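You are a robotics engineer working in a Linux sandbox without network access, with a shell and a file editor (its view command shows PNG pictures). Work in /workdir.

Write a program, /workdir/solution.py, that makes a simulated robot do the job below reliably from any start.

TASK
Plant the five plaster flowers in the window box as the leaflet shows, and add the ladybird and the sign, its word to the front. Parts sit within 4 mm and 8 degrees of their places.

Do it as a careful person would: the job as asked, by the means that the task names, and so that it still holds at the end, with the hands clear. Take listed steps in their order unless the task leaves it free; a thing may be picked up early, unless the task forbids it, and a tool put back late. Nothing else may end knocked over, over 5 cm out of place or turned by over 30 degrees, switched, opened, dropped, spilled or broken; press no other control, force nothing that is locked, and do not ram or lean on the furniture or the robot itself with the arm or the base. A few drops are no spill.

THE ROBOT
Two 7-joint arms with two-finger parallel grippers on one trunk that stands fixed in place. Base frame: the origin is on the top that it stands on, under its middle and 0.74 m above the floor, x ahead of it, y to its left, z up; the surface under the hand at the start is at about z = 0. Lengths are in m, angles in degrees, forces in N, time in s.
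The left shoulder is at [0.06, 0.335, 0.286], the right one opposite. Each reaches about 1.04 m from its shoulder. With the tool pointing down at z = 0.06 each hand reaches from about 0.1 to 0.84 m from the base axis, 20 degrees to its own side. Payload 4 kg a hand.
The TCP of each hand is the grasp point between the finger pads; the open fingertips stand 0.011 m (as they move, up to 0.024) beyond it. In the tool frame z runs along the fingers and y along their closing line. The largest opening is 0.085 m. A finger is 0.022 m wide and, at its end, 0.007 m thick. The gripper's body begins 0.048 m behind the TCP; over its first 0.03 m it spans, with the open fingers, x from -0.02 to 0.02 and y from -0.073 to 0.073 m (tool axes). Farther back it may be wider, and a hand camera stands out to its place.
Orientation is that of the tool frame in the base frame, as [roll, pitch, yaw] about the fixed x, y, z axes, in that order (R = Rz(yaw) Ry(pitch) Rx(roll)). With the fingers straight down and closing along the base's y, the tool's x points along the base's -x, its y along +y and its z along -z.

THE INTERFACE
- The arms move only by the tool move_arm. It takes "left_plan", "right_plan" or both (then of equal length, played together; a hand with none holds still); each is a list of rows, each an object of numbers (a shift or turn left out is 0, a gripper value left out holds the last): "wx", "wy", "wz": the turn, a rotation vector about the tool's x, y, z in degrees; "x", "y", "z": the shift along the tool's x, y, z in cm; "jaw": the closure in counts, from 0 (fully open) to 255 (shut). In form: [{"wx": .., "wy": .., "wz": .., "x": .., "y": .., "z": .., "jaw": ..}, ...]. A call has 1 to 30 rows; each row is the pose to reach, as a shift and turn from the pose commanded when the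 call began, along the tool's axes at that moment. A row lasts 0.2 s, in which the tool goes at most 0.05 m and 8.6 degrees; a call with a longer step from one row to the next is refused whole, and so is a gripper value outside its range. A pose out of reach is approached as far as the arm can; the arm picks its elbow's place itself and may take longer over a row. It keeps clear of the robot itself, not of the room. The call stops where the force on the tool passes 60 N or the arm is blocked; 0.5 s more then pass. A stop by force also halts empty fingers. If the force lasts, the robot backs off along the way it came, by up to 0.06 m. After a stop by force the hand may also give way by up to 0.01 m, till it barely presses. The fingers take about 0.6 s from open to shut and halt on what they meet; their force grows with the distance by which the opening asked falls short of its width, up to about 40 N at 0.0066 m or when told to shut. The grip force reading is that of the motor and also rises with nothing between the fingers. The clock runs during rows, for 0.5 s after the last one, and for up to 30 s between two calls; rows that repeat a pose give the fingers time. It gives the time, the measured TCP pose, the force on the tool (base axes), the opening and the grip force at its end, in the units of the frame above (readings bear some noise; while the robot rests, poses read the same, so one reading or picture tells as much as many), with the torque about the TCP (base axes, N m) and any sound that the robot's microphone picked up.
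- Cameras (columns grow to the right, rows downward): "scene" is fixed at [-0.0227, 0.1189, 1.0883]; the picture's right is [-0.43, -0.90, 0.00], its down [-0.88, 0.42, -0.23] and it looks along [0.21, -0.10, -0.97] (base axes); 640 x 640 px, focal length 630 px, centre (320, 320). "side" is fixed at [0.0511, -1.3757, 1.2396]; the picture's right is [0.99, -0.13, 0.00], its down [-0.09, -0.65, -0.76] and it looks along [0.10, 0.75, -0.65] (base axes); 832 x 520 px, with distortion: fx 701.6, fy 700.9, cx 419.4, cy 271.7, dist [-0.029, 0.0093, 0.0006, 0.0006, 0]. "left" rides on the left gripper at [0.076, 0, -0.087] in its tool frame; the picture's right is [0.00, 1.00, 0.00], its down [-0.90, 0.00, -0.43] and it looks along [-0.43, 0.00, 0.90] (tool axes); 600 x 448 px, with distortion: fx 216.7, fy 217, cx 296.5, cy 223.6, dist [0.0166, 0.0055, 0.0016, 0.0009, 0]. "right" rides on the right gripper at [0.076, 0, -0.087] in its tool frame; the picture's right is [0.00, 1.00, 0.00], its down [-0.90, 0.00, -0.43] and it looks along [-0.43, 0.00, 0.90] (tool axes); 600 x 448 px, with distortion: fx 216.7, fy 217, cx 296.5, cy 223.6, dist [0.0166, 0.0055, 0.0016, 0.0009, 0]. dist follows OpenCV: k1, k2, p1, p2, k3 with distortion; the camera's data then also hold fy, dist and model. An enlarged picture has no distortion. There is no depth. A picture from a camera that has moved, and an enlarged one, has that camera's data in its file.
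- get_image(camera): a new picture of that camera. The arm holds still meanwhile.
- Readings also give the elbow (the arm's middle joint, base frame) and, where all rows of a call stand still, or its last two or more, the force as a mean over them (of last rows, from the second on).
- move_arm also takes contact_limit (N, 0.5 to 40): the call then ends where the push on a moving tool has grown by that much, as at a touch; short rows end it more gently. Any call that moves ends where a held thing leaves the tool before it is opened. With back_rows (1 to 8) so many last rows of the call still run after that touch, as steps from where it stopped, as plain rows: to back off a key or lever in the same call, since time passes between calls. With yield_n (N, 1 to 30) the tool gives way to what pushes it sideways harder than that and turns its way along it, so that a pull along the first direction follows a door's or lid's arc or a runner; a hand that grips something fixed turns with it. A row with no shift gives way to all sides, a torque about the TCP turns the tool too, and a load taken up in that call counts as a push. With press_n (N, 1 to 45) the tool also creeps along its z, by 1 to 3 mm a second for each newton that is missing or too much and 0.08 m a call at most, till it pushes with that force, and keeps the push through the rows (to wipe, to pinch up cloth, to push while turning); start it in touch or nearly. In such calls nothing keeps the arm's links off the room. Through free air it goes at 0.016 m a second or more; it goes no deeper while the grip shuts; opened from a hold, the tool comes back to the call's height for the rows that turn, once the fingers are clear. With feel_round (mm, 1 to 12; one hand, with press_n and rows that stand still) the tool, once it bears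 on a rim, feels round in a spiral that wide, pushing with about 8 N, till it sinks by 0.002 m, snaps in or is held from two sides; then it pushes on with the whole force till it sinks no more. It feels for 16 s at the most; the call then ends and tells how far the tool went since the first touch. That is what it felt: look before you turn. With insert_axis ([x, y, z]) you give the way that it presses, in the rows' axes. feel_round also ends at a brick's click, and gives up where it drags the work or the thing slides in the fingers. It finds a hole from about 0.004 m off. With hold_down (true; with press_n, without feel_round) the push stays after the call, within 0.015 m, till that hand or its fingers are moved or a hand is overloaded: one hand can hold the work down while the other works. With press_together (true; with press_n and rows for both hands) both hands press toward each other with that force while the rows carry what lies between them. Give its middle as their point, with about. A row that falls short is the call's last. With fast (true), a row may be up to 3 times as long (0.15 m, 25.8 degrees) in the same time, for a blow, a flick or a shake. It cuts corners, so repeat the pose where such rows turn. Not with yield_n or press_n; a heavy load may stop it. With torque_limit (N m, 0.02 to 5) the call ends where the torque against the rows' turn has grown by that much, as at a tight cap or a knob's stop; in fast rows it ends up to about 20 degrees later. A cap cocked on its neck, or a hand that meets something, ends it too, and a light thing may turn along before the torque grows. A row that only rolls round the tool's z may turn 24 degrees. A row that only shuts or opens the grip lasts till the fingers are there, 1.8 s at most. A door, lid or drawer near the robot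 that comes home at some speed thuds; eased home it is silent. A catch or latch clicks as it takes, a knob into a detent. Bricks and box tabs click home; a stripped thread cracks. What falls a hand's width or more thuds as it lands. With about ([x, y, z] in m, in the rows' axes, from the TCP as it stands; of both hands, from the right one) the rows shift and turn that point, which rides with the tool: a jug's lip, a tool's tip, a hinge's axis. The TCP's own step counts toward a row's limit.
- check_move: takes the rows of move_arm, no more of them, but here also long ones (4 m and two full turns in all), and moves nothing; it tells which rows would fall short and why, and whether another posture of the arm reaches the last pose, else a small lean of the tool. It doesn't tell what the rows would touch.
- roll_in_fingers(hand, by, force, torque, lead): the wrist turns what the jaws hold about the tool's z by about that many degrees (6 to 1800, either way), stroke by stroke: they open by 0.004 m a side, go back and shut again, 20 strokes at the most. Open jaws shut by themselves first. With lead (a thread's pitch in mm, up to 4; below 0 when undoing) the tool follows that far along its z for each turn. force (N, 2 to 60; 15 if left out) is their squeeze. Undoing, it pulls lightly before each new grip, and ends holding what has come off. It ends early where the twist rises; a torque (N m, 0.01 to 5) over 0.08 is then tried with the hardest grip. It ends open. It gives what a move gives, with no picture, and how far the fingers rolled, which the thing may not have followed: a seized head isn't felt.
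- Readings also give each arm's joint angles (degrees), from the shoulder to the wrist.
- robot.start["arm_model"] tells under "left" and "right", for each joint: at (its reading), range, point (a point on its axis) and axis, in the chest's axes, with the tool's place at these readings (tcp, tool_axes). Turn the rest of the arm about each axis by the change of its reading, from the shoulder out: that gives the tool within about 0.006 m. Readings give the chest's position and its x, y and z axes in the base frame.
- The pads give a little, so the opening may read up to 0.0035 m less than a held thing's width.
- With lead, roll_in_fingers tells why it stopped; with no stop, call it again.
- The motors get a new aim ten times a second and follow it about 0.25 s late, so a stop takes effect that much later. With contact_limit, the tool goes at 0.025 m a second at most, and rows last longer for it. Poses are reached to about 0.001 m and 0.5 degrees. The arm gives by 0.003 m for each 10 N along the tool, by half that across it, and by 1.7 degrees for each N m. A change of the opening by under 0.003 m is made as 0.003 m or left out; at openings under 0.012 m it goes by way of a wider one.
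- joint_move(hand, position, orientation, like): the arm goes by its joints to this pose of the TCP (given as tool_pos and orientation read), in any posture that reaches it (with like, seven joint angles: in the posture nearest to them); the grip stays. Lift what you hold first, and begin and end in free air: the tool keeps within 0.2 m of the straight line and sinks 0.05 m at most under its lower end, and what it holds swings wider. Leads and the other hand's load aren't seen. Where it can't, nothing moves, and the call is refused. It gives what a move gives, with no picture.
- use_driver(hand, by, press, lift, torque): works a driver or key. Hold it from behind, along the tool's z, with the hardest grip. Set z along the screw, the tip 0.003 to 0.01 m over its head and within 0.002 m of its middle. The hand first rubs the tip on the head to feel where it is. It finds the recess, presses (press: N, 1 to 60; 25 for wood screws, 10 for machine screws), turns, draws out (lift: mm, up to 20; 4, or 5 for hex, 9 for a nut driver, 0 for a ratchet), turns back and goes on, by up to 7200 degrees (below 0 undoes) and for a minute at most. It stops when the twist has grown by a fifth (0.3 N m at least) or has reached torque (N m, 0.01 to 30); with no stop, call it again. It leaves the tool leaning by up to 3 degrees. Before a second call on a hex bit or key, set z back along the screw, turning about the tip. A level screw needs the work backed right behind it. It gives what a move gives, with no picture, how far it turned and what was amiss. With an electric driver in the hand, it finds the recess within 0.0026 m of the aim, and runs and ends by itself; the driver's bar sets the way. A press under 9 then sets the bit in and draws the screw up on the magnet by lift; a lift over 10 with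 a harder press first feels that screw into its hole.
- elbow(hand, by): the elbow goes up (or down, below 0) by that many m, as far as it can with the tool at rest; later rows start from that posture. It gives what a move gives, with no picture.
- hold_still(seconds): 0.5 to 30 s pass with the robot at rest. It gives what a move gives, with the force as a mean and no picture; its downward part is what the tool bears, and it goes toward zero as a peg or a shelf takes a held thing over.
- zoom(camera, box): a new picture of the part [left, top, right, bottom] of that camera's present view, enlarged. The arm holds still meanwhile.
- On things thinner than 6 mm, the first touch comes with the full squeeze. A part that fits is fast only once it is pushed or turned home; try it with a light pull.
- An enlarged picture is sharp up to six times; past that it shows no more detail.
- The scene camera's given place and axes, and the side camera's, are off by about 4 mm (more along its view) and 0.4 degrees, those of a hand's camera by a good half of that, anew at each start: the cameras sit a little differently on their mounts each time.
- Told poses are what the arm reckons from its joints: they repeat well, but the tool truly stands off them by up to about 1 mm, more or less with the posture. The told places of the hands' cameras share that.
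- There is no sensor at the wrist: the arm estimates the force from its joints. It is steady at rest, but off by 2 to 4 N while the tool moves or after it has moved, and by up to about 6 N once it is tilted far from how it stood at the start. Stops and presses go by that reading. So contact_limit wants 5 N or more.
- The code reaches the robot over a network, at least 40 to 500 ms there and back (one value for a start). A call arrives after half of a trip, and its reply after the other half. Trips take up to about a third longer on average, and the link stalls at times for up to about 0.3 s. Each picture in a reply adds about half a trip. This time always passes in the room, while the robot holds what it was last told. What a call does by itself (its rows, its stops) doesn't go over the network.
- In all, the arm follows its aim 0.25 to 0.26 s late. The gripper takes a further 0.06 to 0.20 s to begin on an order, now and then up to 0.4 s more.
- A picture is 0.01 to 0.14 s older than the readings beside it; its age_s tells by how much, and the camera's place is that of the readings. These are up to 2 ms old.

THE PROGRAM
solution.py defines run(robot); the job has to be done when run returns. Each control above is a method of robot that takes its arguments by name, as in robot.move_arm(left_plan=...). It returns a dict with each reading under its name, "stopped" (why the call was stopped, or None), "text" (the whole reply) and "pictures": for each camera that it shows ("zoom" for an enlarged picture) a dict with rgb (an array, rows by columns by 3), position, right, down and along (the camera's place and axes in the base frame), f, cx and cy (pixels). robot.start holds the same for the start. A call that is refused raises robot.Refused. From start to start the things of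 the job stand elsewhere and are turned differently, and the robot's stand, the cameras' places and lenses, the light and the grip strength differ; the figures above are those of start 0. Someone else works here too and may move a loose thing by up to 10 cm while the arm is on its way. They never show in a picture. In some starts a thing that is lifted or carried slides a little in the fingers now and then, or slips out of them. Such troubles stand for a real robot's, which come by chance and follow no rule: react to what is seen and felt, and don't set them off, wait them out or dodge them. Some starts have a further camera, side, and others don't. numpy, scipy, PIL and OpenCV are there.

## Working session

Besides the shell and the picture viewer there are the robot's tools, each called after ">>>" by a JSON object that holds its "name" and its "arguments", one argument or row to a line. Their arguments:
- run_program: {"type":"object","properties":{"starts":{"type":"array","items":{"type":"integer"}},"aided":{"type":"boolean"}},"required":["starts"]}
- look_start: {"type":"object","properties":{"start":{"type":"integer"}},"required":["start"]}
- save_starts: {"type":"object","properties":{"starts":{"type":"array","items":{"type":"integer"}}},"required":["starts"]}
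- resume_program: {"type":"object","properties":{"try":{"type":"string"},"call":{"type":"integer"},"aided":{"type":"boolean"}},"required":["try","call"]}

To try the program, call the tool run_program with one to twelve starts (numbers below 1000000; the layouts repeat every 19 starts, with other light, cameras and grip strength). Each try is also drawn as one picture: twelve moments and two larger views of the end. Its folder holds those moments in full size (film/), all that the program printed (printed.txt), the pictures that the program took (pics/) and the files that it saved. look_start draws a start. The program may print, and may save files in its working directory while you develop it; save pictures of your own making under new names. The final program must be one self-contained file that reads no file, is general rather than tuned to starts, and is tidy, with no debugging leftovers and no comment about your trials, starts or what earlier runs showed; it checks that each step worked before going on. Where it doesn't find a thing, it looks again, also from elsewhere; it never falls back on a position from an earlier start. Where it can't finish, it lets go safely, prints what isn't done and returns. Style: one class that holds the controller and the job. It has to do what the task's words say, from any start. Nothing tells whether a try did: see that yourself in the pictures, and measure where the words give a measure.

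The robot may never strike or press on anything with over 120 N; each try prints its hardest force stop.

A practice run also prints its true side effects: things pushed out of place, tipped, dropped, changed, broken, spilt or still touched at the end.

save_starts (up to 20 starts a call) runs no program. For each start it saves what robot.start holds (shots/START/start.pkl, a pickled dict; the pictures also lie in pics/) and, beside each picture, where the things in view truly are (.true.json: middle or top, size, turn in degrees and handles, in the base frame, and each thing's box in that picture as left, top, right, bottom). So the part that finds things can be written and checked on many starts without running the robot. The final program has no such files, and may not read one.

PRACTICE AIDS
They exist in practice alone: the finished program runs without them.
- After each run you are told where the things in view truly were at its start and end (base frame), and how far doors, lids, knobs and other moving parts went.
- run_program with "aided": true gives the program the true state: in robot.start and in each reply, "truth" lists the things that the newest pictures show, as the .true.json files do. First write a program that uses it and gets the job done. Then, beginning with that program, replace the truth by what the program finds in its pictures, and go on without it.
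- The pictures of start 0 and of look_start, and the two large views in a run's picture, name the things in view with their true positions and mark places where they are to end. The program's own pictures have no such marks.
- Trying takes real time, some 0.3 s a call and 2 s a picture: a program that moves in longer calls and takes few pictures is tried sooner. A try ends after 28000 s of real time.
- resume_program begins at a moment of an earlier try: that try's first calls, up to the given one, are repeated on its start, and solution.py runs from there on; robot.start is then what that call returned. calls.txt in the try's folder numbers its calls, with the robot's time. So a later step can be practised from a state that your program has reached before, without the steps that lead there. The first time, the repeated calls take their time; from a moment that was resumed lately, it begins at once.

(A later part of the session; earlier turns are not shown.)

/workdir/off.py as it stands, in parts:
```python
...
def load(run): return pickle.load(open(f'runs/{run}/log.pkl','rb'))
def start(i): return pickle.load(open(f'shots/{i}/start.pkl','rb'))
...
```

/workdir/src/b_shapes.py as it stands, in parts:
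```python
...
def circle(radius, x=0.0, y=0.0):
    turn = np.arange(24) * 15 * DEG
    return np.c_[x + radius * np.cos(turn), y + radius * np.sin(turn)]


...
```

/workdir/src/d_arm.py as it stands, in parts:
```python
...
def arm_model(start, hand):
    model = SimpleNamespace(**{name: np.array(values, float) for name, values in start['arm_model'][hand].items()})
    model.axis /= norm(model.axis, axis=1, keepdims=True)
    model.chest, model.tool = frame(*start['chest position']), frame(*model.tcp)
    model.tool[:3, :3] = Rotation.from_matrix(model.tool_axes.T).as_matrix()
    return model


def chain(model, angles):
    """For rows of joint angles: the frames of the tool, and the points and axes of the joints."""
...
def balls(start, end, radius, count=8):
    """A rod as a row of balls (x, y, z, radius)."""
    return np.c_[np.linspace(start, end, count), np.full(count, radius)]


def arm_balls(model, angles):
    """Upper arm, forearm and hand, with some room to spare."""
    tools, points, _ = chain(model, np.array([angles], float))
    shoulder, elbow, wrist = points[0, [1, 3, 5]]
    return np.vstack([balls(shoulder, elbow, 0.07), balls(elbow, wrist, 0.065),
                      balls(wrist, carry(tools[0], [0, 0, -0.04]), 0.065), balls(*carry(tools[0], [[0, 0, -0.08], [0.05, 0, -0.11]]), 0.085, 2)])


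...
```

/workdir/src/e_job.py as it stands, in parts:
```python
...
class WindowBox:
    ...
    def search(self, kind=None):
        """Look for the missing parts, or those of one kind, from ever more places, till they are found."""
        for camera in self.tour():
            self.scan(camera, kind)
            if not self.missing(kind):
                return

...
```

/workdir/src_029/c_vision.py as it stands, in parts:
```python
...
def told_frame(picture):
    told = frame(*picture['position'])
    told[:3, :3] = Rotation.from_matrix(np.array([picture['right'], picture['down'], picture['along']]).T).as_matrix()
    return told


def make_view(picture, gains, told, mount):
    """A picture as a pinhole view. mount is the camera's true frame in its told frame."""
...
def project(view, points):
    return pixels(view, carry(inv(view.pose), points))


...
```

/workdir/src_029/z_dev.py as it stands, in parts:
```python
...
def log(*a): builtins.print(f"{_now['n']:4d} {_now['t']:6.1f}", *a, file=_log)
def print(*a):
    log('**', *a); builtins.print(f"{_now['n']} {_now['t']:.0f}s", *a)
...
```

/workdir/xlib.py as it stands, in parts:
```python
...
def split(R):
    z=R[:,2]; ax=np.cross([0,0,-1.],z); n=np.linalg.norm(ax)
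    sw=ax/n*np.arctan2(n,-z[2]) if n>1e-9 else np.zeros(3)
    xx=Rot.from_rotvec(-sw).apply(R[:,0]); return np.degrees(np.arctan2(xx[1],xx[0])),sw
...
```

```bash
cd /workdir; awk '$1>=480 && $1<=500' runs/030_start1/log.txt | cut -c1-330; echo ......; awk '$1>=523 && $1<=534' runs/030_start1/log.txt | cut -c1-330; echo .....;  awk '$1>=586 && $1<=596' runs/030_start1/log.txt | cut -c1-330
```

```text
 480  921.4 measure leaf pair True [10.7 -93.8 -0.0 y46.2 lean0.0] (1.8 -1.2 0.0 | 0.0 0.0 -0.2) [1.0, 1.0, 1.0, 0.31]
 481  923.0     jaw l [  -0.3 -110.6   96.6] [-179.8, 15.1, -118.4] q [99 42 -2 88  7 64 13] F [-0.5, -1.4, -0.1] w 34.8 0.1
 482  926.9     feel l [  9.6 -96.   28.6] [-179.8, 15.1, -118.9] q [99 47 -2 94  8 53 13] F [-1.0, -0.6, -1.4] w 34.8 0.1
 483  928.0     jaw l [  9.6 -96.1  28.7] [-179.8, 15.1, -118.9] q [99 47 -2 94  8 53 13] F [-1.1, -0.7, -1.2] w 20.7 19.8
 484  929.1     mv l [  8.8 -96.1  39.3] [-179.8, 15.1, -118.9] q [99 46 -2 94  7 55 13] F [-1.4, -0.7, -1.9] w 20.7 19.8
 485  930.5     mv l [   2.3 -110.2   97.1] [-179.8, 15.1, -118.9] q [99 42 -2 89  7 64 14] F [0.2, -0.6, -2.6] w 20.7 20.3
 485  930.5 plan 1.78 ('left', '[330.6 -141.4 97.3 y-39.6 lean15.4]', 'w 21 tight 1.73')
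 486  932.5     mv l [   1.7 -109.8  222.6] [-179.8, 15.1, -118.9] q [99 33 -2 79  6 82 16] F [0.9, -0.7, -1.8] w 20.7 20.4
 487  934.3     mv l [   1.7 -109.4  222.3] [179.8, 43.6, -119.0] q [102  55  -6  50  14 118  13] F [-0.5, -1.7, 0.6] w 20.7 19.8
 487  934.3 DROP leaf pair [9.3 -95.4 198.3 y-135.9 lean28.5]
 488  935.3     jaw l [   1.9 -109.4  222.1] [179.8, 43.6, -119.0] q [102  55  -6  50  14 118  13] F [-0.5, -1.7, 0.9] w 28.1 0.1 heard: thud
 489  936.3     jaw l [   1.9 -109.4  222.1] [179.8, 43.6, -119.0] q [102  55  -6  50  14 118  13] F [-0.5, -1.7, 0.9] w 16.0 0.1
 490  937.3     jaw l [   1.9 -109.4  222.1] [179.8, 43.6, -119.0] q [102  55  -6  50  14 118  13] F [-0.6, -1.8, 0.8] w 10.9 0.0
 491  938.3     jaw l [   1.9 -109.4  222.1] [179.8, 43.6, -119.0] q [102  55  -6  50  14 118  13] F [-0.5, -1.6, 0.8] w 6.0 0.0
 492  939.5     jaw l [   1.9 -109.4  222.1] [179.8, 43.6, -119.0] q [102  55  -6  50  14 118  13] F [-0.5, -1.7, 0.8] w 34.8 0.1
 492  939.5 ** leaf pair: it has left the fingers
 494  939.5 measure leaf pair False [328.6 -139.7 68.6 y-54.6 lean0.3] (-0.0 -0.0 0.0 | -0.0 0.0 0.0) [0.15, 0.19, 0.15, 0.13]
 495  939.5   loose? leaf pair [46.4 -55.7 10.4 y-140.7 lean90.0] tilt 90 cover 0.90 share 0.85 cpu 1.1
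 495  939.5 scan left ['leaf pair[46.4 -55.7 10.4 y-140.7 lean90.0]'] missing ['long stem']
 495  939.5 plan inf None
 495  939.5 plan 13.85 ('left', '[88.0 -28.6 24.2 y21.6 lean45.0]', 'w 56 tight 2.49')
 496  947.0     mv l [   1.9 -109.4  222.1] [179.8, 43.6, -119.0] q [102  55  -6  50  14 118  13] F [-0.3, -1.7, 0.8] w 34.8 0.1
 496  947.0 ** leaf pair: the left hand did not get there (None)
 496  947.0 plan inf None
 496  947.0 plan 14.33 ('left', '[88.0 -28.6 24.2 y-158.4 lean45.0]', 'w 56 tight 2.49')
 497  953.7     mv l [   1.9 -109.4  222.1] [179.8, 43.6, -119.0] q [102  55  -6  50  14 118  13] F [-0.4, -1.6, 1.0] w 34.8 0.0
 497  953.7 ** leaf pair: the left hand did not get there (None)
 497  953.7 plan inf None
 497  953.7 plan 15.85 ('left', '[88.0 -28.6 24.2 y21.6 lean45.0]', 'w 56 tight 2.49')
 498  959.5     mv l [   1.9 -109.4  222.1] [179.8, 43.6, -119.0] q [102  55  -6  50  14 118  13] F [-0.4, -1.8, 0.8] w 34.8 0.0
 498  959.5 ** leaf pair: the left hand did not get there (None)
 498  959.5 plan inf None
 498  959.5 plan 16.33 ('left', '[88.0 -28.6 24.2 y-158.4 lean45.0]', 'w 56 tight 2.49')
 499  965.8     mv l [   1.9 -109.4  222.1] [179.8, 43.6, -119.0] q [102  55  -6  50  14 118  13] F [-0.4, -1.7, 0.9] w 34.8 0.0
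 499  965.8 ** leaf pair: the left hand did not get there (None)
 499  965.8 plan inf None
 499  965.8 plan 17.85 ('left', '[88.0 -28.6 24.2 y21.6 lean45.0]', 'w 56 tight 2.49')
 500  970.5     mv l [   1.9 -109.4  222.1] [179.8, 43.6, -119.0] q [102  55  -6  50  14 118  13] F [-0.3, -1.7, 1.1] w 34.8 0.1
 500  970.5 ** leaf pair: the left hand did not get there (None)
 500  970.5 plan inf None
 500  970.5 plan 18.33 ('left', '[88.0 -28.6 24.2 y-158.4 lean45.0]', 'w 56 tight 2.49')
......
 523 1103.2     mv l [   1.9 -109.4  222.1] [179.8, 43.6, -119.0] q [102  55  -6  50  14 118  13] F [-0.2, -1.5, 0.9] w 34.8 0.0
 523 1103.2 ** purple bud: the left hand did not get there (None)
 523 1103.2 plan 0.67 ('left', '[190.7 -222.9 29.6 y10.4 lean0.0]', 'w 40 tight 0.00')
 524 1110.0     mv l [   1.9 -109.4  222.1] [179.8, 43.6, -119.0] q [102  55  -6  50  14 118  13] F [-0.4, -1.6, 0.8] w 34.8 0.1
 524 1110.0 ** purple bud: the left hand did not get there (None)
 524 1110.0 ===== blue star x 60 cpu 246
 524 1110.0 plan 0.09 ('left', '[238.4 -312.3 29.8 y-92.0 lean0.0]', 'w 38 tight 0.00')
 524 1110.0 ** blue star: the left arm has no free way
 524 1110.0 plan 0.09 ('left', '[233.8 -313.6 29.8 y-56.0 lean0.0]', 'w 38 tight 0.00')
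 525 1123.2     mv l [   1.9 -109.4  222.1] [179.8, 43.6, -119.0] q [102  55  -6  50  14 118  13] F [-0.2, -1.6, 0.8] w 34.8 0.0
 525 1123.2 ** blue star: the left hand did not get there (None)
 525 1123.2 plan 0.10 ('left', '[233.9 -310.7 29.8 y-128.0 lean0.0]', 'w 38 tight 0.00')
 525 1123.2 ** blue star: the left arm has no free way
 525 1123.2 plan 0.13 ('left', '[236.7 -309.8 29.8 y-20.0 lean0.0]', 'w 38 tight 0.00')
 526 1137.3     mv l [   1.9 -109.4  222.1] [179.8, 43.6, -119.0] q [102  55  -6  50  14 118  13] F [-0.3, -1.5, 0.9] w 34.8 0.1
 526 1137.3 ** blue star: the left hand did not get there (None)
 526 1137.3 plan 0.17 ('left', '[236.6 -314.7 29.8 y16.0 lean0.0]', 'w 38 tight 0.00')
 527 1146.2     mv l [   1.9 -109.4  222.1] [179.8, 43.6, -119.0] q [102  55  -6  50  14 118  13] F [-0.2, -1.6, 0.8] w 34.8 0.0
 527 1146.2 ** blue star: the left hand did not get there (None)
 527 1146.2 plan 0.18 ('left', '[236.7 -309.8 29.8 y160.0 lean0.0]', 'w 38 tight 0.00')
 527 1146.2 ** blue star: the left arm has no free way
 527 1146.2 plan 0.21 ('left', '[233.9 -310.7 29.8 y52.0 lean0.0]', 'w 38 tight 0.00')
 528 1163.1     mv l [   1.9 -109.4  222.1] [179.8, 43.6, -119.0] q [102  55  -6  50  14 118  13] F [-0.2, -1.8, 0.6] w 34.8 0.0
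 528 1163.1 ** blue star: the left hand did not get there (None)
 528 1163.1 plan 0.22 ('left', '[233.8 -313.6 29.8 y124.0 lean0.0]', 'w 38 tight 0.00')
 529 1176.4     jm l [ 64.1 130.4 329.8] [179.8, 0.0, -175.8] q [ 86 -15  -1 115   0  80  88] F [-0.5, -1.7, -0.2] w 34.8 0.0
 530 1180.8     jm l [ 233.4 -313.6  214.1] [-179.9, 0.0, 123.9] q [ 74  57  -4  32   3  91 160] F [0.2, 0.5, -1.7] w 34.8 0.1
 531 1182.9     mv l [ 233.9 -313.2   99.3] [-179.9, 0.1, 123.9] q [ 74  60  -3  46   2  74 160] F [0.6, -0.9, -1.4] w 34.8 0.0
 532 1182.9 measure blue star True [235.7 -310.2 0.0 y51.7 lean0.0] (1.5 1.4 0.0 | 0.0 0.0 -0.3) [1.0, 1.0, 1.0, 1.0]
 533 1184.4     jaw l [ 233.8 -313.3   99.7] [-179.9, 0.1, 123.9] q [ 74  60  -3  46   2  74 160] F [0.8, -0.9, -1.5] w 52.9 0.1
 534 1188.2     feel l [ 233.5 -311.6   29.4] [-179.9, 0.1, 123.9] q [ 74  64  -3  50   3  65 160] F [0.7, -1.4, -1.0] w 52.9 0.1
.....
 586 1282.8     mv l [ 92.5 120.1  37.1] [-179.8, 44.8, 179.8] q [136  48   6 138  51  38  -3] F [-0.5, 0.0, -0.8] w 10.0 20.6
 587 1284.2     mv l [ 50.3 120.4  79.2] [-179.8, 44.8, 179.8] q [136  40  -2 133  39  51   6] F [-0.8, 0.3, -1.6] w 10.0 20.3
 587 1284.2 plan 0.24 ('left', '[304.6 -16.8 152.8 y-6.5 lean47.2]', 'w 10 tight 0.11')
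 588 1290.1     mv l [ 49.6 120.3 277.8] [-179.8, 44.8, 179.8] q [132  10  -6 121  29  87  30] F [0.3, -2.1, -2.9] w 10.0 20.1
 589 1292.8     jm l [-85.1 192.8 330.1] [-180.0, 0.2, -141.8] q [130 -15  -4 114  -1  81   8] F [0.6, -0.3, 0.5] w 10.0 20.0
 590 1294.8     mv l [-85.1 193.1 489.5] [-179.9, 0.2, -141.8] q [132 -13  -3  84  -1 110   7] F [1.7, -0.2, -1.7] w 10.0 20.1
 591 1298.5     jm l [  9.4  57.9 464.8] [-179.5, -16.1, -86.5] q [116 -16   6  92   8  88 -23] F [0.0, 0.7, -2.1] w 10.0 19.7 the left forearm leant on something, up to 50 N hardest press of base, trunk or arm so far: 47 N stops so far: 1 stopped (left hand): the arm was blocked (forearm on something outside); the commanded pos
 592 1300.8     jm l [-85.6 192.6 489.7] [179.9, 0.1, -141.7] q [129 -13  -4  84  -1 109   8] F [0.9, -0.9, -0.5] w 10.0 19.5 hardest press of base, trunk or arm so far: 47 N stops so far: 1
 592 1300.8 ** long stem: the left arm was stopped on its way
 592 1300.8 plan 0.36 ('left', '[304.7 -22.5 152.8 y8.5 lean47.2]', 'w 10 tight 0.22')
 593 1302.4     mv l [-86.  192.3 535.2] [-180.0, 0.1, -141.7] q [137 -11   1  73   0 118   5] F [0.1, -1.4, -1.0] w 10.0 19.8 hardest press of base, trunk or arm so far: 47 N stops so far: 1
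 593 1302.4 ** long stem: the left hand did not get there (None)
 593 1302.4 plan 0.70 ('left', '[343.5 -5.7 152.8 y-141.5 lean47.2]', 'w 10 tight 0.57')
 594 1303.7     mv l [-85.6 192.2 536.4] [-179.9, -0.7, -141.6] q [137 -11   0  73   0 117   5] F [1.2, -0.6, -1.5] w 10.0 20.0 hardest press of base, trunk or arm so far: 47 N stops so far: 1
 594 1303.7 ** long stem: the left hand did not get there (None)
 594 1303.7 plan 1.04 ('left', '[346.5 -10.6 152.8 y-156.5 lean47.2]', 'w 10 tight 0.37')
 595 1305.2     mv l [-85.9 192.1 537.2] [-179.9, -0.6, -141.6] q [137 -11   0  73   0 117   5] F [0.8, -0.9, -1.6] w 10.0 19.9 hardest press of base, trunk or arm so far: 47 N stops so far: 1
 595 1305.2 ** long stem: the left hand did not get there (None)
 595 1305.2 plan 1.37 ('left', '[306.0 -11.3 152.8 y-21.5 lean47.2]', 'w 10 tight 0.00')
 596 1306.4     mv l [-85.9 192.4 538.2] [-179.9, -0.6, -141.7] q [137 -11   0  73   0 118   5] F [0.7, -1.1, -1.4] w 10.0 19.8 hardest press of base, trunk or arm so far: 47 N stops so far: 1
 596 1306.4 ** long stem: the left hand did not get there (None)
 596 1306.4 plan 2.12 ('left', '[306.2 -28.0 152.8 y23.5 lean47.2]', 'w 10 tight 1.97')
```

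View /workdir/start0/pics/000_side.png

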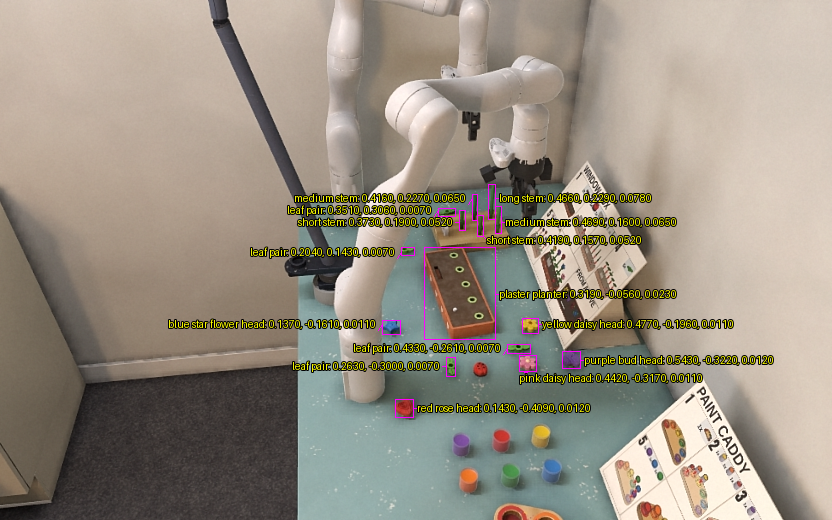

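```bash
cd /workdir; ls runs/030_start1 | head; ls runs/030_start1/film; grep -l "leant on" runs/*/log.txt; grep -h "leant on" runs/*/log.txt | cut -c1-260 | head -20; cat start0/pics/000_scene.json | head -30
```

```text
calls.txt
film
film.png
hover135.pkl
hover333.pkl
hover354.pkl
hover374.pkl
hover394.pkl
hover427.pkl
hover445.pkl
00_0s.png
01_52s.png
02_84s.png
03_142s.png
04_240s.png
05_352s.png
06_507s.png
07_707s.png
08_875s.png
09_1084s.png
10_1211s.png
11_1465s.png
runs/024_start33/log.txt
runs/030_start1/log.txt
 294  620.9     jm l [ 56.4 520.7 239.7] [-178.5, 30.0, 120.1] q [-99  12   5 116  -8  82 -13] F [-1.7, -0.9, -0.3] w 20.8 21.7 the left wrist leant on something, up to 59 N hardest press of base, trunk or arm so far: 42 N stops so far: 1 stopped (left hand): 
 295  622.7     jm l [ 57.7 519.4 240.4] [-178.4, 30.0, 119.1] q [-98  12   5 116  -7  82 -13] F [-0.9, -0.4, 1.3] w 20.8 21.5 the left wrist leant on something, up to 60 N hardest press of base, trunk or arm so far: 47 N stops so far: 2 stopped (left hand): t
 296  624.3     jm l [ 59.  518.1 241.5] [-178.3, 30.1, 118.4] q [-98  12   5 116  -7  83 -12] F [-1.1, -0.2, -0.3] w 20.8 22.1 the left wrist leant on something, up to 56 N hardest press of base, trunk or arm so far: 47 N stops so far: 3 stopped (left hand): 
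 297  625.9     jm l [ 59.5 517.4 241.8] [-178.4, 30.1, 117.4] q [-97  11   5 116  -7  83 -12] F [-1.1, -0.4, 0.1] w 20.8 21.9 the left wrist leant on something, up to 51 N hardest press of base, trunk or arm so far: 47 N stops so far: 4 stopped (left hand): t
 298  627.6     jm l [ 60.5 515.2 243.1] [-178.0, 30.3, 116.6] q [-97  11   4 116  -7  83 -12] F [-1.8, -0.1, 0.1] w 20.8 22.1 the left wrist leant on something, up to 58 N hardest press of base, trunk or arm so far: 53 N stops so far: 5 stopped (left hand): t
 299  629.1     jm l [ 61.2 513.9 244.1] [-177.9, 30.4, 115.9] q [-96  11   4 116  -6  84 -12] F [-2.4, 0.6, 1.3] w 20.8 21.7 the left wrist leant on something, up to 44 N hardest press of base, trunk or arm so far: 53 N stops so far: 6 stopped (left hand): th
 300  630.7     jm l [ 60.9 511.9 245.1] [-177.3, 30.6, 115.6] q [-96  11   4 116  -6  84 -12] F [-1.7, 1.0, -0.7] w 20.8 21.3 the left wrist leant on something, up to 64 N hardest press of base, trunk or arm so far: 56 N stops so far: 7 stopped (left hand): t
 301  632.3     jm l [ 60.4 510.3 246. ] [-177.1, 30.8, 115.0] q [-96  11   4 115  -6  84 -12] F [-1.4, 0.7, 1.8] w 20.8 21.0 the left wrist leant on something, up to 47 N hardest press of base, trunk or arm so far: 56 N stops so far: 8 stopped (left hand): th
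 302  633.9     jm l [ 64.  510.4 246. ] [-176.6, 30.7, 115.9] q [-95  11   4 116  -6  84 -13] F [0.2, 0.5, 0.8] w 20.8 21.4 the left wrist leant on something, up to 57 N hardest press of base, trunk or arm so far: 56 N stops so far: 9 stopped (left hand): the
 591 1298.5     jm l [  9.4  57.9 464.8] [-179.5, -16.1, -86.5] q [116 -16   6  92   8  88 -23] F [0.0, 0.7, -2.1] w 10.0 19.7 the left forearm leant on something, up to 50 N hardest press of base, trunk or arm so far: 47 N stops so far: 1 stopped (left hand):
 615 1341.7     jm l [-48.9 115.4 494.2] [179.7, -11.9, -147.8] q [110 -15   2  85  -7 100  38] F [-1.0, -0.2, -0.2] w 10.0 20.2 the left forearm leant on something, up to 45 N hardest press of base, trunk or arm so far: 47 N stops so far: 2 stopped (left hand
 623 1360.2     jm l [-63.2 137.9 502.7] [-179.9, -11.9, -148.4] q [114 -16   0  85  -7 102  33] F [1.1, 1.4, 0.1] w 10.0 19.1 the left forearm leant on something, up to 53 N hardest press of base, trunk or arm so far: 47 N stops so far: 3 stopped (left hand):
 624 1362.3     jm l [-89.9 188.1 558.8] [-179.6, -4.9, -141.8] q [132 -12  -2  69  -1 118   7] F [1.3, -0.3, -2.5] w 10.0 19.9 the left forearm leant on something, up to 5 N hardest press of base, trunk or arm so far: 47 N stops so far: 3
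 627 1370.1     jm l [-49.6 132.4 507.3] [-179.7, -11.5, -146.3] q [110 -16   0  84  -7 103  34] F [1.1, 0.4, -1.6] w 10.0 20.3 the left forearm leant on something, up to 79 N hardest press of base, trunk or arm so far: 75 N stops so far: 4 stopped (left hand)
 628 1372.3     jm l [-90.9 187.6 559.9] [-179.5, -5.1, -142.1] q [136 -12   0  69   0 118   6] F [-0.1, -1.2, 0.0] w 10.0 20.3 the left forearm leant on something, up to 18 N hardest press of base, trunk or arm so far: 75 N stops so far: 4
 629 1376.6     jm l [-59.8 128.8 507.7] [-179.7, -11.3, -146.9] q [115 -15   1  83  -6 103  32] F [0.2, 0.7, -1.4] w 10.0 19.6 the left forearm leant on something, up to 54 N hardest press of base, trunk or arm so far: 75 N stops so far: 5 stopped (left hand)
{"position": [-0.0227, 0.1189, 1.0883], "right": [-0.4301, -0.9028, 0.0], "down": [-0.8782, 0.4184, -0.2318], "along": [0.2093, -0.0997, -0.9728], "f": 629.7, "cx": 320.0, "cy": 320.0, "age_s": 0.072}
```

```bash
cd /workdir; cat build.py; cat fake.py | head -60; cat > p1.py <<'EOF'
import pickle, numpy as np, glob
exec(''.join(open(f).read() for f in sorted(glob.glob('src/[a-e]_*.py'))))
st = pickle.load(open('shots/1/start.pkl','rb'))
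m = arm_model(st,'left')
cam = np.array(st['pictures']['scene']['position']); print(cam)
rod = balls([-0.15,0,0.7], cam, 0.03, 30); low = balls([0, 0, 0.1], [-0.15, 0, 0.7], 0.03, 30)
for q in [[116,-16,6,92,8,88,-23],[110,-15,2,85,-7,100,38],[114,-16,0,85,-7,102,33],[110,-16,0,84,-7,103,34],[115,-15,1,83,-6,103,32],[132,-12,-2,69,-1,118,7]]:
    a = arm_balls(m, q)[:16]
    d = cdist(a[:,:3], rod[:,:3]); i,j = np.unravel_index(d.argmin(), d.shape)
    d2 = cdist(a[:,:3], low[:,:3])
    print(q, 'upper', d.min().round(3), a[i].round(3), rod[j].round(3), 'lower', d2.min().round(3), 'elbow', a[8,:3].round(3), 'wrist', a[15,:3].round(3))
for s in range(19):
    st = pickle.load(open(f'shots/{s}/start.pkl','rb')); print(s, st['pictures']['scene']['position'], 'side' in st['pictures'])
EOF
python p1.py
```

```text
import sys,glob
src=''.join(open(f).read() for f in sorted(glob.glob('/workdir/src/[a-e]_*.py')))
if 'dev' in sys.argv: src+='\n\n'+open('/workdir/src/z_dev.py').read()
for a in sys.argv[1:]:
    if a.endswith('.py'): src+='\n\n'+open(a).read()
open('/workdir/solution.py','w').write(src)
print(len(src.splitlines()),'lines')
import sys,time,glob
from off import *
exec(open('src/e_job.py').read())
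def truth(i):
    seen={}
    for f in glob.glob(f'shots/{i}/pics/*.true.json'):
        for t in json.load(open(f))['things']: seen[(t['name'],tuple(t['centre']))]=t
    return list(seen.values())
class Fake:
    class Refused(Exception): pass
    def __init__(s,i):
        s.start=start(i); s.st=dict(s.start); s.m={h:arm_model(s.start,h) for h in HANDS}; s.t=0; s.w=None
    def put(s,h,T,q):
        s.st=dict(s.st); s.st[h+'_tool_pos']=T[:3,3].tolist(); s.st[h+'_orientation']=Rotation.from_matrix(T[:3,:3]).as_euler('xyz',degrees=True).tolist(); s.st[h+'_joint angles']=list(q); s.st['stopped']=None
        return s.st
    def move_arm(s,**k):
        h='left' if 'left_plan' in k else 'right'; rows=k[h+'_plan']; T0=toolpose(s.st,h); q=s.st[h+'_joint angles']
        if 'jaw' in rows[0]:
            w=.0852-rows[0]['jaw']*.000334; s.st=dict(s.st); g=s.low and abs(s.st[h+'_width']-.019-w)<.0011; s.st[h+'_width']=s.st[h+'_width']-.014 if g else w; s.st[h+'_grasp_force']=20*g; s.t+=1.2; return s.st
        for r in rows[::3]+rows[-1:]:
            T=T0@nudge([r['x']/100,r['y']/100,r['z']/100,r['wx']*DEG,r['wy']*DEG,r['wz']*DEG]); q,c=follow(s.m[h],[q],T[None]); q=q[0]
        if np.isinf(c[0]): print('      !! limit',h,q.round())
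        s.t+=.5+.2*len(rows); s.low='contact_limit' in k
        return s.put(h,T,q)
    def joint_move(s,hand,position,orientation,like):
        s.t+=1.5+abs(np.array(like)-s.st[hand+'_joint angles']).max()/22; s.low=False
        return s.put(hand,frame(*position,*orientation[::-1]),like)
class W(WindowBox):
    def look(s,*a,**k): return None
    def measure(s,p,h): return True
    def measure_load(s,v): pass
    def measure_place(s,v,step): return s.goal(step)
    def planter_stands(s,h): return True
    def lower(s,r):
        s.move(r.hand,r.entry,raised(r.low,early_release(r))); return True
    def cheapest(s,plans):
        c,r=super().cheapest(plans)
        if r is not None:
            lean=np.degrees(np.arccos(np.clip(-r.low[2,2],-1,1)))
            s.nt+=f' [{r.hand[0]} c{c:.1f} t{r.crowding:.1f} l{lean:.0f} w{r.grip.width*1e3:.0f}'+(f' e{early_release(r)*1e3:.0f}' if early_release(r) else '')+']'
            s.worst=max(s.worst,c)
        else: s.nt+=' [none]'; s.worst=99
        return c,r
    def leg(s,*a):
        o=super().leg(*a); s.tt.append(round(o[0],1)); return o
    def travel(s,hand,goal,posture):
        s.tt=[]; q=s.angles(hand)
        try: super().travel(hand,goal,posture)
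        finally:
            if len(s.tt)>1: print('      travel',hand,q.round(),posture.round(),*s.tt[:15])
    def put_aside(s): s.nt+=' ASIDE'; super().put_aside()
NAMES={'red rose head':ROSE,'yellow daisy head':YELLOW,'pink daisy head':PINK,'purple bud head':BUD,'blue star flower head':STAR,'leaf pair':LEAF}
def setup(i,cls=W):
    f=Fake(i); w=cls(f); T=truth(i); f.w='grip'; f.low=False; w.nt=''; w.worst=0
    P=[t for t in T if 'planter' in t['name']][0]; L=[t for t in T if t['name']=='long stem'][0]
    w.shift(w.planter,frame(*P['centre'][:2],0,P['yaw'])); w.shift(w.rack,frame(*L['centre'][:2],0,L['yaw'])@frame(.035,-.072))
    for t in T:
        if t['name'] in NAMES:
            p=[p for p in w.missing() if p.kind is NAMES[t['name']]][0]; p.pose=frame(*t['centre'][:2],0,t['yaw'])
    rose=[p for p in w.parts if p.kind is ROSE][0]; best=(0,None)
[ 0.0339 -0.0437  1.0987]
[116, -16, 6, 92, 8, 88, -23] upper 0.195 [0.006 0.147 0.766 0.065] [-0.106 -0.011  0.796  0.03 ] lower 0.224 elbow [0.115 0.431 0.69 ] wrist [0.006 0.147 0.766]
[110, -15, 2, 85, -7, 100, 38] upper 0.193 [0.005 0.151 0.8   0.065] [-0.093 -0.014  0.824  0.03 ] lower 0.239 elbow [0.102 0.43  0.692] wrist [0.005 0.151 0.8  ]
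[114, -16, 0, 85, -7, 102, 33] upper 0.2 [-0.013  0.168  0.803  0.065] [-0.093 -0.014  0.824  0.03 ] lower 0.24 elbow [0.112 0.434 0.69 ] wrist [-0.013  0.168  0.803]
[110, -16, 0, 84, -7, 103, 34] upper 0.202 [-0.001  0.166  0.808  0.065] [-0.093 -0.014  0.824  0.03 ] lower 0.247 elbow [0.105 0.437 0.69 ] wrist [-0.001  0.166  0.808]
[115, -15, 1, 83, -6, 103, 32] upper 0.194 [-0.013  0.163  0.81   0.065] [-0.093 -0.014  0.824  0.03 ] lower 0.239 elbow [0.111 0.426 0.692] wrist [-0.013  0.163  0.81 ]
[132, -12, -2, 69, -1, 118, 7] upper 0.225 [-0.066  0.207  0.868  0.065] [-0.08  -0.017  0.851  0.03 ] lower 0.28 elbow [0.123 0.392 0.697] wrist [-0.066  0.207  0.868]
0 [-0.0227  0.1189  1.0883] True
1 [ 0.0339 -0.0437  1.0987] True
2 [-0.1716  0.039   1.1206] True
3 [-0.0076  0.1735  1.0253] True
4 [-0.0612  0.1519  1.0754] True
5 [-0.0132  0.0478  1.0966] True
6 [0.0582 0.0194 1.0854] True
7 [ 0.059  -0.149   1.0235] True
8 [0.0625 0.0882 0.9751] True
9 [0.1306 0.0111 1.0525] True
10 [-0.0573  0.0619  1.0506] True
11 [0.0636 0.1405 1.107 ] True
12 [-0.0951 -0.0018  0.806 ] True
13 [0.5322 0.024  1.0231] True
14 [0.481  0.0464 1.3969] True
15 [-0.0279  0.0367  1.0786] True
16 [ 0.0663 -0.0482  1.0322] True
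17 [-0.0332 -0.041   1.0933] True
18 [-0.0899  0.0041  1.0801] True
```

View /workdir/runs/030_start1/film.png

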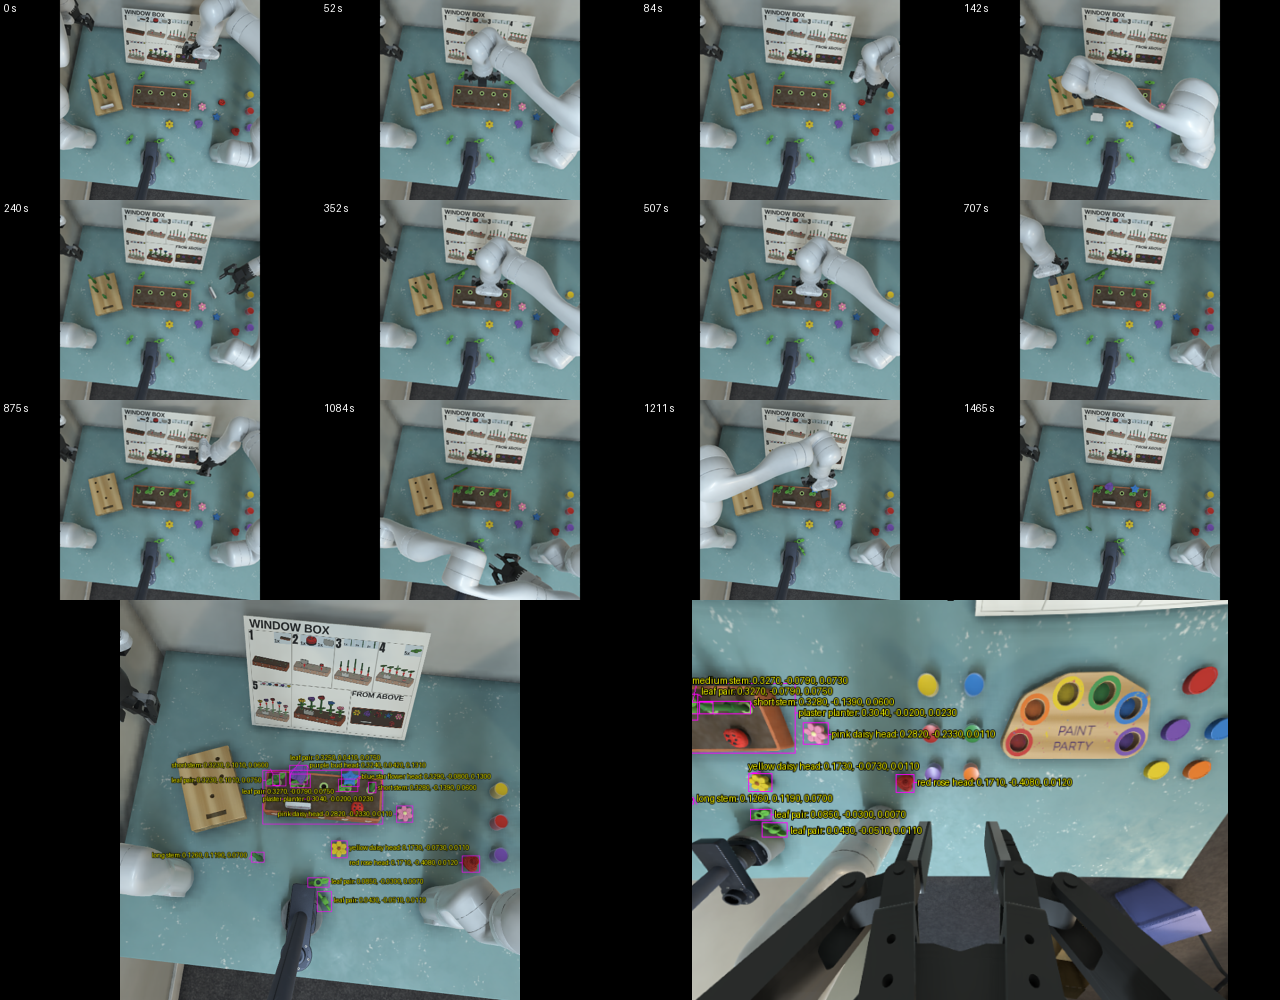

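```bash
cd /workdir; python - <<'EOF'
import pickle, numpy as np, cv2, glob
exec(''.join(open(f).read() for f in sorted(glob.glob('src/[a-e]_*.py'))))
ims=[]
for s in [1,2,7,9,12,13]:
    st = pickle.load(open(f'shots/{s}/start.pkl','rb'))
    row=[]
    for cam in ('side','scene'):
        p=st['pictures'][cam]; v=make_view(p,np.ones(3),told_frame(p),np.eye(4))
        im=v.rgb[...,::-1].copy()
        for q in project(v, balls([0, 0, 0.1], [-0.15, 0, 0.7], 0.03, 12)[:,:3]): cv2.circle(im,tuple(np.int32(np.clip(q,-999,2000))),4,(0,0,255),-1)
        cv2.putText(im,f"{s} {np.round(p['position'],2)}",(5,25),0,.8,(0,255,255),2)
        row.append(cv2.resize(im,(int(im.shape[1]*300/im.shape[0]),300)))
    r=np.hstack(row); ims.append(cv2.resize(r,(780,300)))
cv2.imwrite('t.png',np.vstack([np.hstack(ims[k:k+2]) for k in (0,2,4)]))
EOF
```

```text
(no output)
```

View /workdir/t.png

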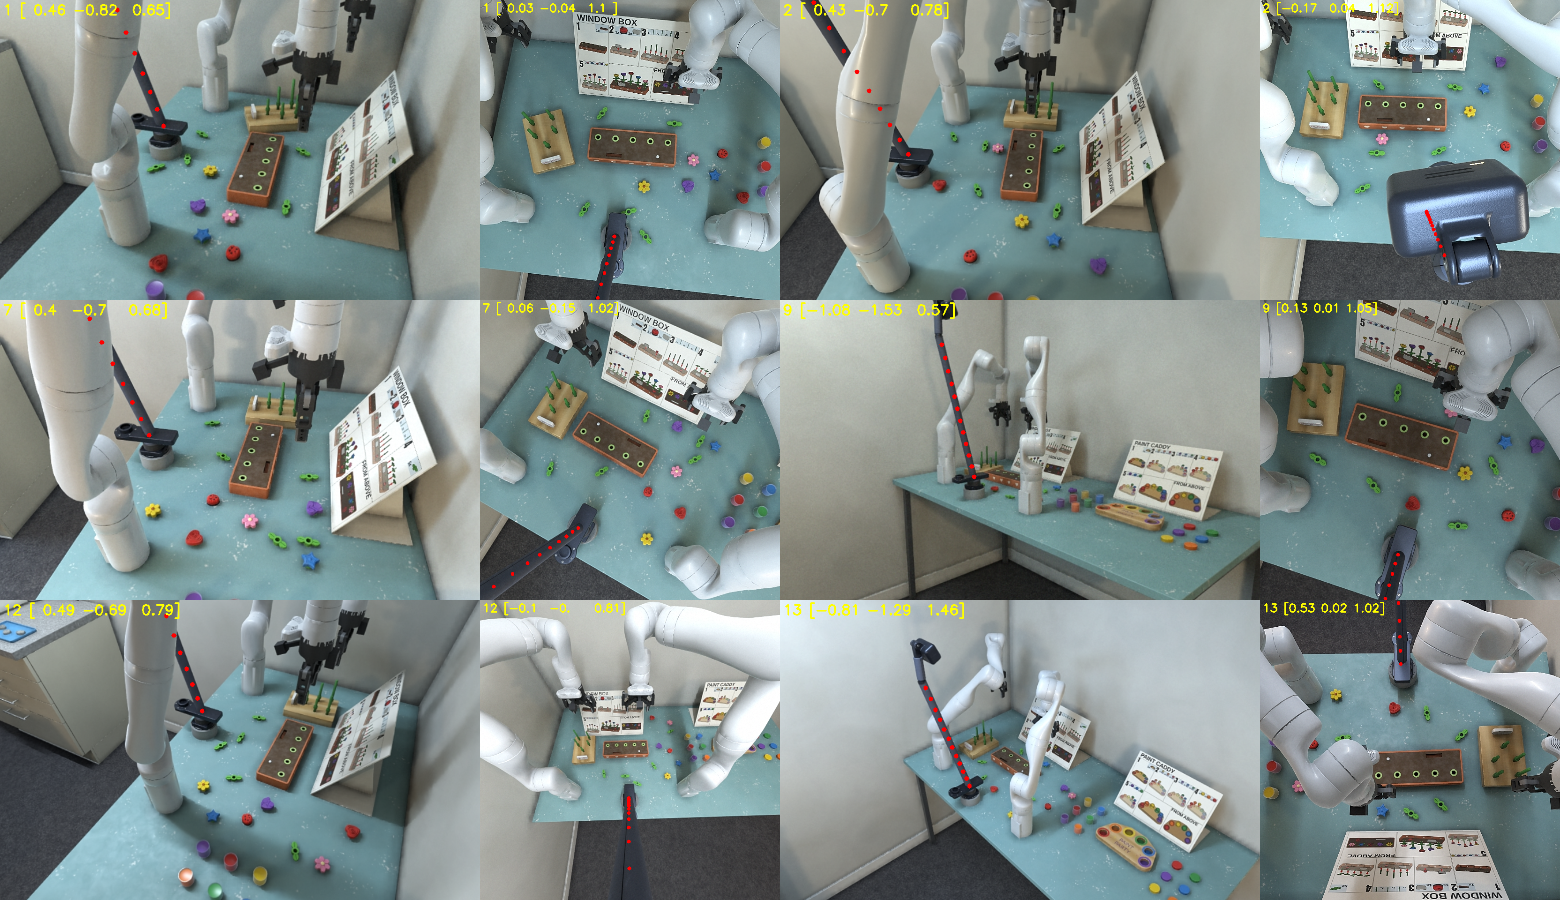

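```bash
cd /workdir; head -3 runs/030_start1/log.txt | cut -c1-200; for f in runs/027_*/log.txt runs/025_*/log.txt; do echo $f $(head -1 $f); done; grep -h "leant on" runs/030_start1/log.txt | head -1; python - <<'EOF'
import pickle, numpy as np, cv2, glob, re
exec(''.join(open(f).read() for f in sorted(glob.glob('src/[a-e]_*.py'))))
# greatest elbow y reached in normal runs, against the wall
for f in sorted(glob.glob('runs/02[57]_*/log.txt'))+['runs/030_start1/log.txt']:
    s=int(re.search(r'start(\d+)',f)[1]); st = pickle.load(open(f'shots/{s%19}/start.pkl','rb')); m=arm_model(st,'left')
    t=open(f).read(); wall=re.findall(r'0\.\d+',t.split('\n')[0].split('walls')[1])
    qs=np.array([[int(v) for v in q.split()] for q in re.findall(r'(?:jm|mv|feel) l .*? q \[([^\]]*)\]',t)],float)
    T,P,_=chain(m,qs)
    print(f,wall,'elbow y',P[:,3,1].max().round(3),'wrist y',P[:,5,1].max().round(3),'tool z',T[:,2,3].max().round(3), 'elbow x', P[:,3,0].min().round(3))
EOF
```

```text
   0    0.0 spot planter True [303.4 -22.9 0.0 y-88.5 lean0.0]
   0    0.0 spot rack True [292.7 271.4 0.0 y-68.1 lean0.0]
   1    8.1     jm r [ 256.1 -529.9  360. ] [-179.9, -0.1, 0.0] q [-40  -4   5 101   0  83  45] F [-0.1, -0.1, 1.3] w 85.2 0.0
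runs/027_start57/log.txt 0 0.0 walls (np.float64(0.7440000000000008), np.float64(0.43200000000000105))
runs/027_start58/log.txt 0 0.0 walls (np.float64(0.6960000000000007), np.float64(0.4720000000000011))
runs/027_start59/log.txt 0 0.0 walls (np.float64(0.7440000000000008), np.float64(0.5760000000000012))
runs/027_start60/log.txt 0 0.0 walls (np.float64(0.7440000000000008), np.float64(0.44000000000000106))
runs/027_start61/log.txt 0 0.0 walls (np.float64(0.7440000000000008), np.float64(0.5280000000000011))
runs/027_start62/log.txt 0 0.0 walls (np.float64(0.6480000000000007), np.float64(0.4800000000000011))
runs/027_start63/log.txt 0 0.0 walls (np.float64(0.7520000000000008), np.float64(0.5280000000000011))
runs/027_start64/log.txt 0 0.0 walls (np.float64(0.7440000000000008), np.float64(0.5360000000000011))
runs/027_start65/log.txt 0 0.0 walls (np.float64(0.7440000000000008), np.float64(0.42400000000000104))
runs/027_start66/log.txt 0 0.0 walls (np.float64(0.6960000000000007), np.float64(0.5840000000000012))
runs/027_start67/log.txt 0 0.0 walls (np.float64(0.7440000000000008), np.float64(0.5840000000000012))
runs/027_start68/log.txt 0 0.0 walls (np.float64(0.7440000000000008), np.float64(0.5360000000000011))
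runs/025_start38/log.txt 0 0.0 walls (np.float64(0.7440000000000008), np.float64(0.42400000000000104))
runs/025_start39/log.txt 0 0.0 walls (np.float64(0.7040000000000007), np.float64(0.4800000000000011))
runs/025_start41/log.txt 0 0.0 walls (np.float64(0.7440000000000008), np.float64(0.43200000000000105))
runs/025_start42/log.txt 0 0.0 walls (np.float64(0.7520000000000008), np.float64(0.5280000000000011))
runs/025_start43/log.txt 0 0.0 walls (np.float64(0.6480000000000007), np.float64(0.4800000000000011))
runs/025_start46/log.txt 0 0.0 walls (np.float64(0.7440000000000008), np.float64(0.43200000000000105))
runs/025_start47/log.txt 0 0.0 walls (np.float64(0.6960000000000007), np.float64(0.5760000000000012))
runs/025_start52/log.txt 0 0.0 walls (np.float64(0.7120000000000007), np.float64(0.6800000000000013))
runs/025_start53/log.txt 0 0.0 walls (np.float64(0.7440000000000008), np.float64(0.6400000000000012))
runs/025_start54/log.txt 0 0.0 walls (np.float64(0.7520000000000008), np.float64(0.4880000000000011))
runs/025_start55/log.txt 0 0.0 walls (np.float64(0.7440000000000008), np.float64(0.5280000000000011))
runs/025_start56/log.txt 0 0.0 walls (np.float64(0.7520000000000008), np.float64(0.5600000000000012))
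 591 1298.5     jm l [  9.4  57.9 464.8] [-179.5, -16.1, -86.5] q [116 -16   6  92   8  88 -23] F [0.0, 0.7, -2.1] w 10.0 19.7 the left forearm leant on something, up to 50 N hardest press of base, trunk or arm so far: 47 N stops so far: 1 stopped (left hand): the arm was blocked (forearm on something outside); the commanded pose is now the measured one
runs/025_start38/log.txt ['0.7440000000000008', '0.42400000000000104'] elbow y 0.344 wrist y 0.312 tool z 0.363 elbow x 0.026
runs/025_start39/log.txt ['0.7040000000000007', '0.4800000000000011'] elbow y 0.338 wrist y 0.341 tool z 0.358 elbow x 0.031
runs/025_start41/log.txt ['0.7440000000000008', '0.43200000000000105'] elbow y 0.343 wrist y 0.291 tool z 0.363 elbow x 0.025
runs/025_start42/log.txt ['0.7520000000000008', '0.5280000000000011'] elbow y 0.36 wrist y 0.399 tool z 0.358 elbow x 0.03
runs/025_start43/log.txt ['0.6480000000000007', '0.4800000000000011'] elbow y 0.342 wrist y 0.34 tool z 0.363 elbow x 0.016
runs/025_start46/log.txt ['0.7440000000000008', '0.43200000000000105'] elbow y 0.342 wrist y 0.296 tool z 0.363 elbow x 0.025
runs/025_start47/log.txt ['0.6960000000000007', '0.5760000000000012'] elbow y 0.365 wrist y 0.436 tool z 0.363 elbow x 0.024
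runs/025_start52/log.txt ['0.7120000000000007', '0.6800000000000013'] elbow y 0.538 wrist y 0.558 tool z 0.363 elbow x -0.103
runs/025_start53/log.txt ['0.7440000000000008', '0.6400000000000012'] elbow y 0.379 wrist y 0.503 tool z 0.363 elbow x 0.026
runs/025_start54/log.txt ['0.7520000000000008', '0.4880000000000011'] elbow y 0.342 wrist y 0.35 tool z 0.358 elbow x 0.025
runs/025_start55/log.txt ['0.7440000000000008', '0.5280000000000011'] elbow y 0.456 wrist y 0.39 tool z 0.363 elbow x 0.023
runs/025_start56/log.txt ['0.7520000000000008', '0.5600000000000012'] elbow y 0.363 wrist y 0.421 tool z 0.363 elbow x 0.023
runs/027_start57/log.txt ['0.7440000000000008', '0.43200000000000105'] elbow y 0.342 wrist y 0.308 tool z 0.363 elbow x 0.024
runs/027_start58/log.txt ['0.6960000000000007', '0.4720000000000011'] elbow y 0.34 wrist y 0.335 tool z 0.358 elbow x 0.002
runs/027_start59/log.txt ['0.7440000000000008', '0.5760000000000012'] elbow y 0.363 wrist y 0.439 tool z 0.358 elbow x 0.03
runs/027_start60/log.txt ['0.7440000000000008', '0.44000000000000106'] elbow y 0.343 wrist y 0.305 tool z 0.363 elbow x 0.024
runs/027_start61/log.txt ['0.7440000000000008', '0.5280000000000011'] elbow y 0.357 wrist y 0.398 tool z 0.358 elbow x 0.03
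runs/027_start62/log.txt ['0.6480000000000007', '0.4800000000000011'] elbow y 0.342 wrist y 0.341 tool z 0.363 elbow x 0.016
runs/027_start63/log.txt ['0.7520000000000008', '0.5280000000000011'] elbow y 0.352 wrist y 0.389 tool z 0.363 elbow x 0.023
runs/027_start64/log.txt ['0.7440000000000008', '0.5360000000000011'] elbow y 0.339 wrist y 0.4 tool z 0.363 elbow x 0.024
runs/027_start65/log.txt ['0.7440000000000008', '0.42400000000000104'] elbow y 0.345 wrist y 0.288 tool z 0.363 elbow x 0.026
runs/027_start66/log.txt ['0.6960000000000007', '0.5840000000000012'] elbow y 0.367 wrist y 0.444 tool z 0.363 elbow x 0.024
runs/027_start67/log.txt ['0.7440000000000008', '0.5840000000000012'] elbow y 0.38 wrist y 0.45 tool z 0.358 elbow x 0.031
runs/027_start68/log.txt ['0.7440000000000008', '0.5360000000000011'] elbow y 0.344 wrist y 0.399 tool z 0.358 elbow x 0.03Traceback (most recent call last):
  File "<stdin>", line 6, in <module>
IndexError: list index out of range
```

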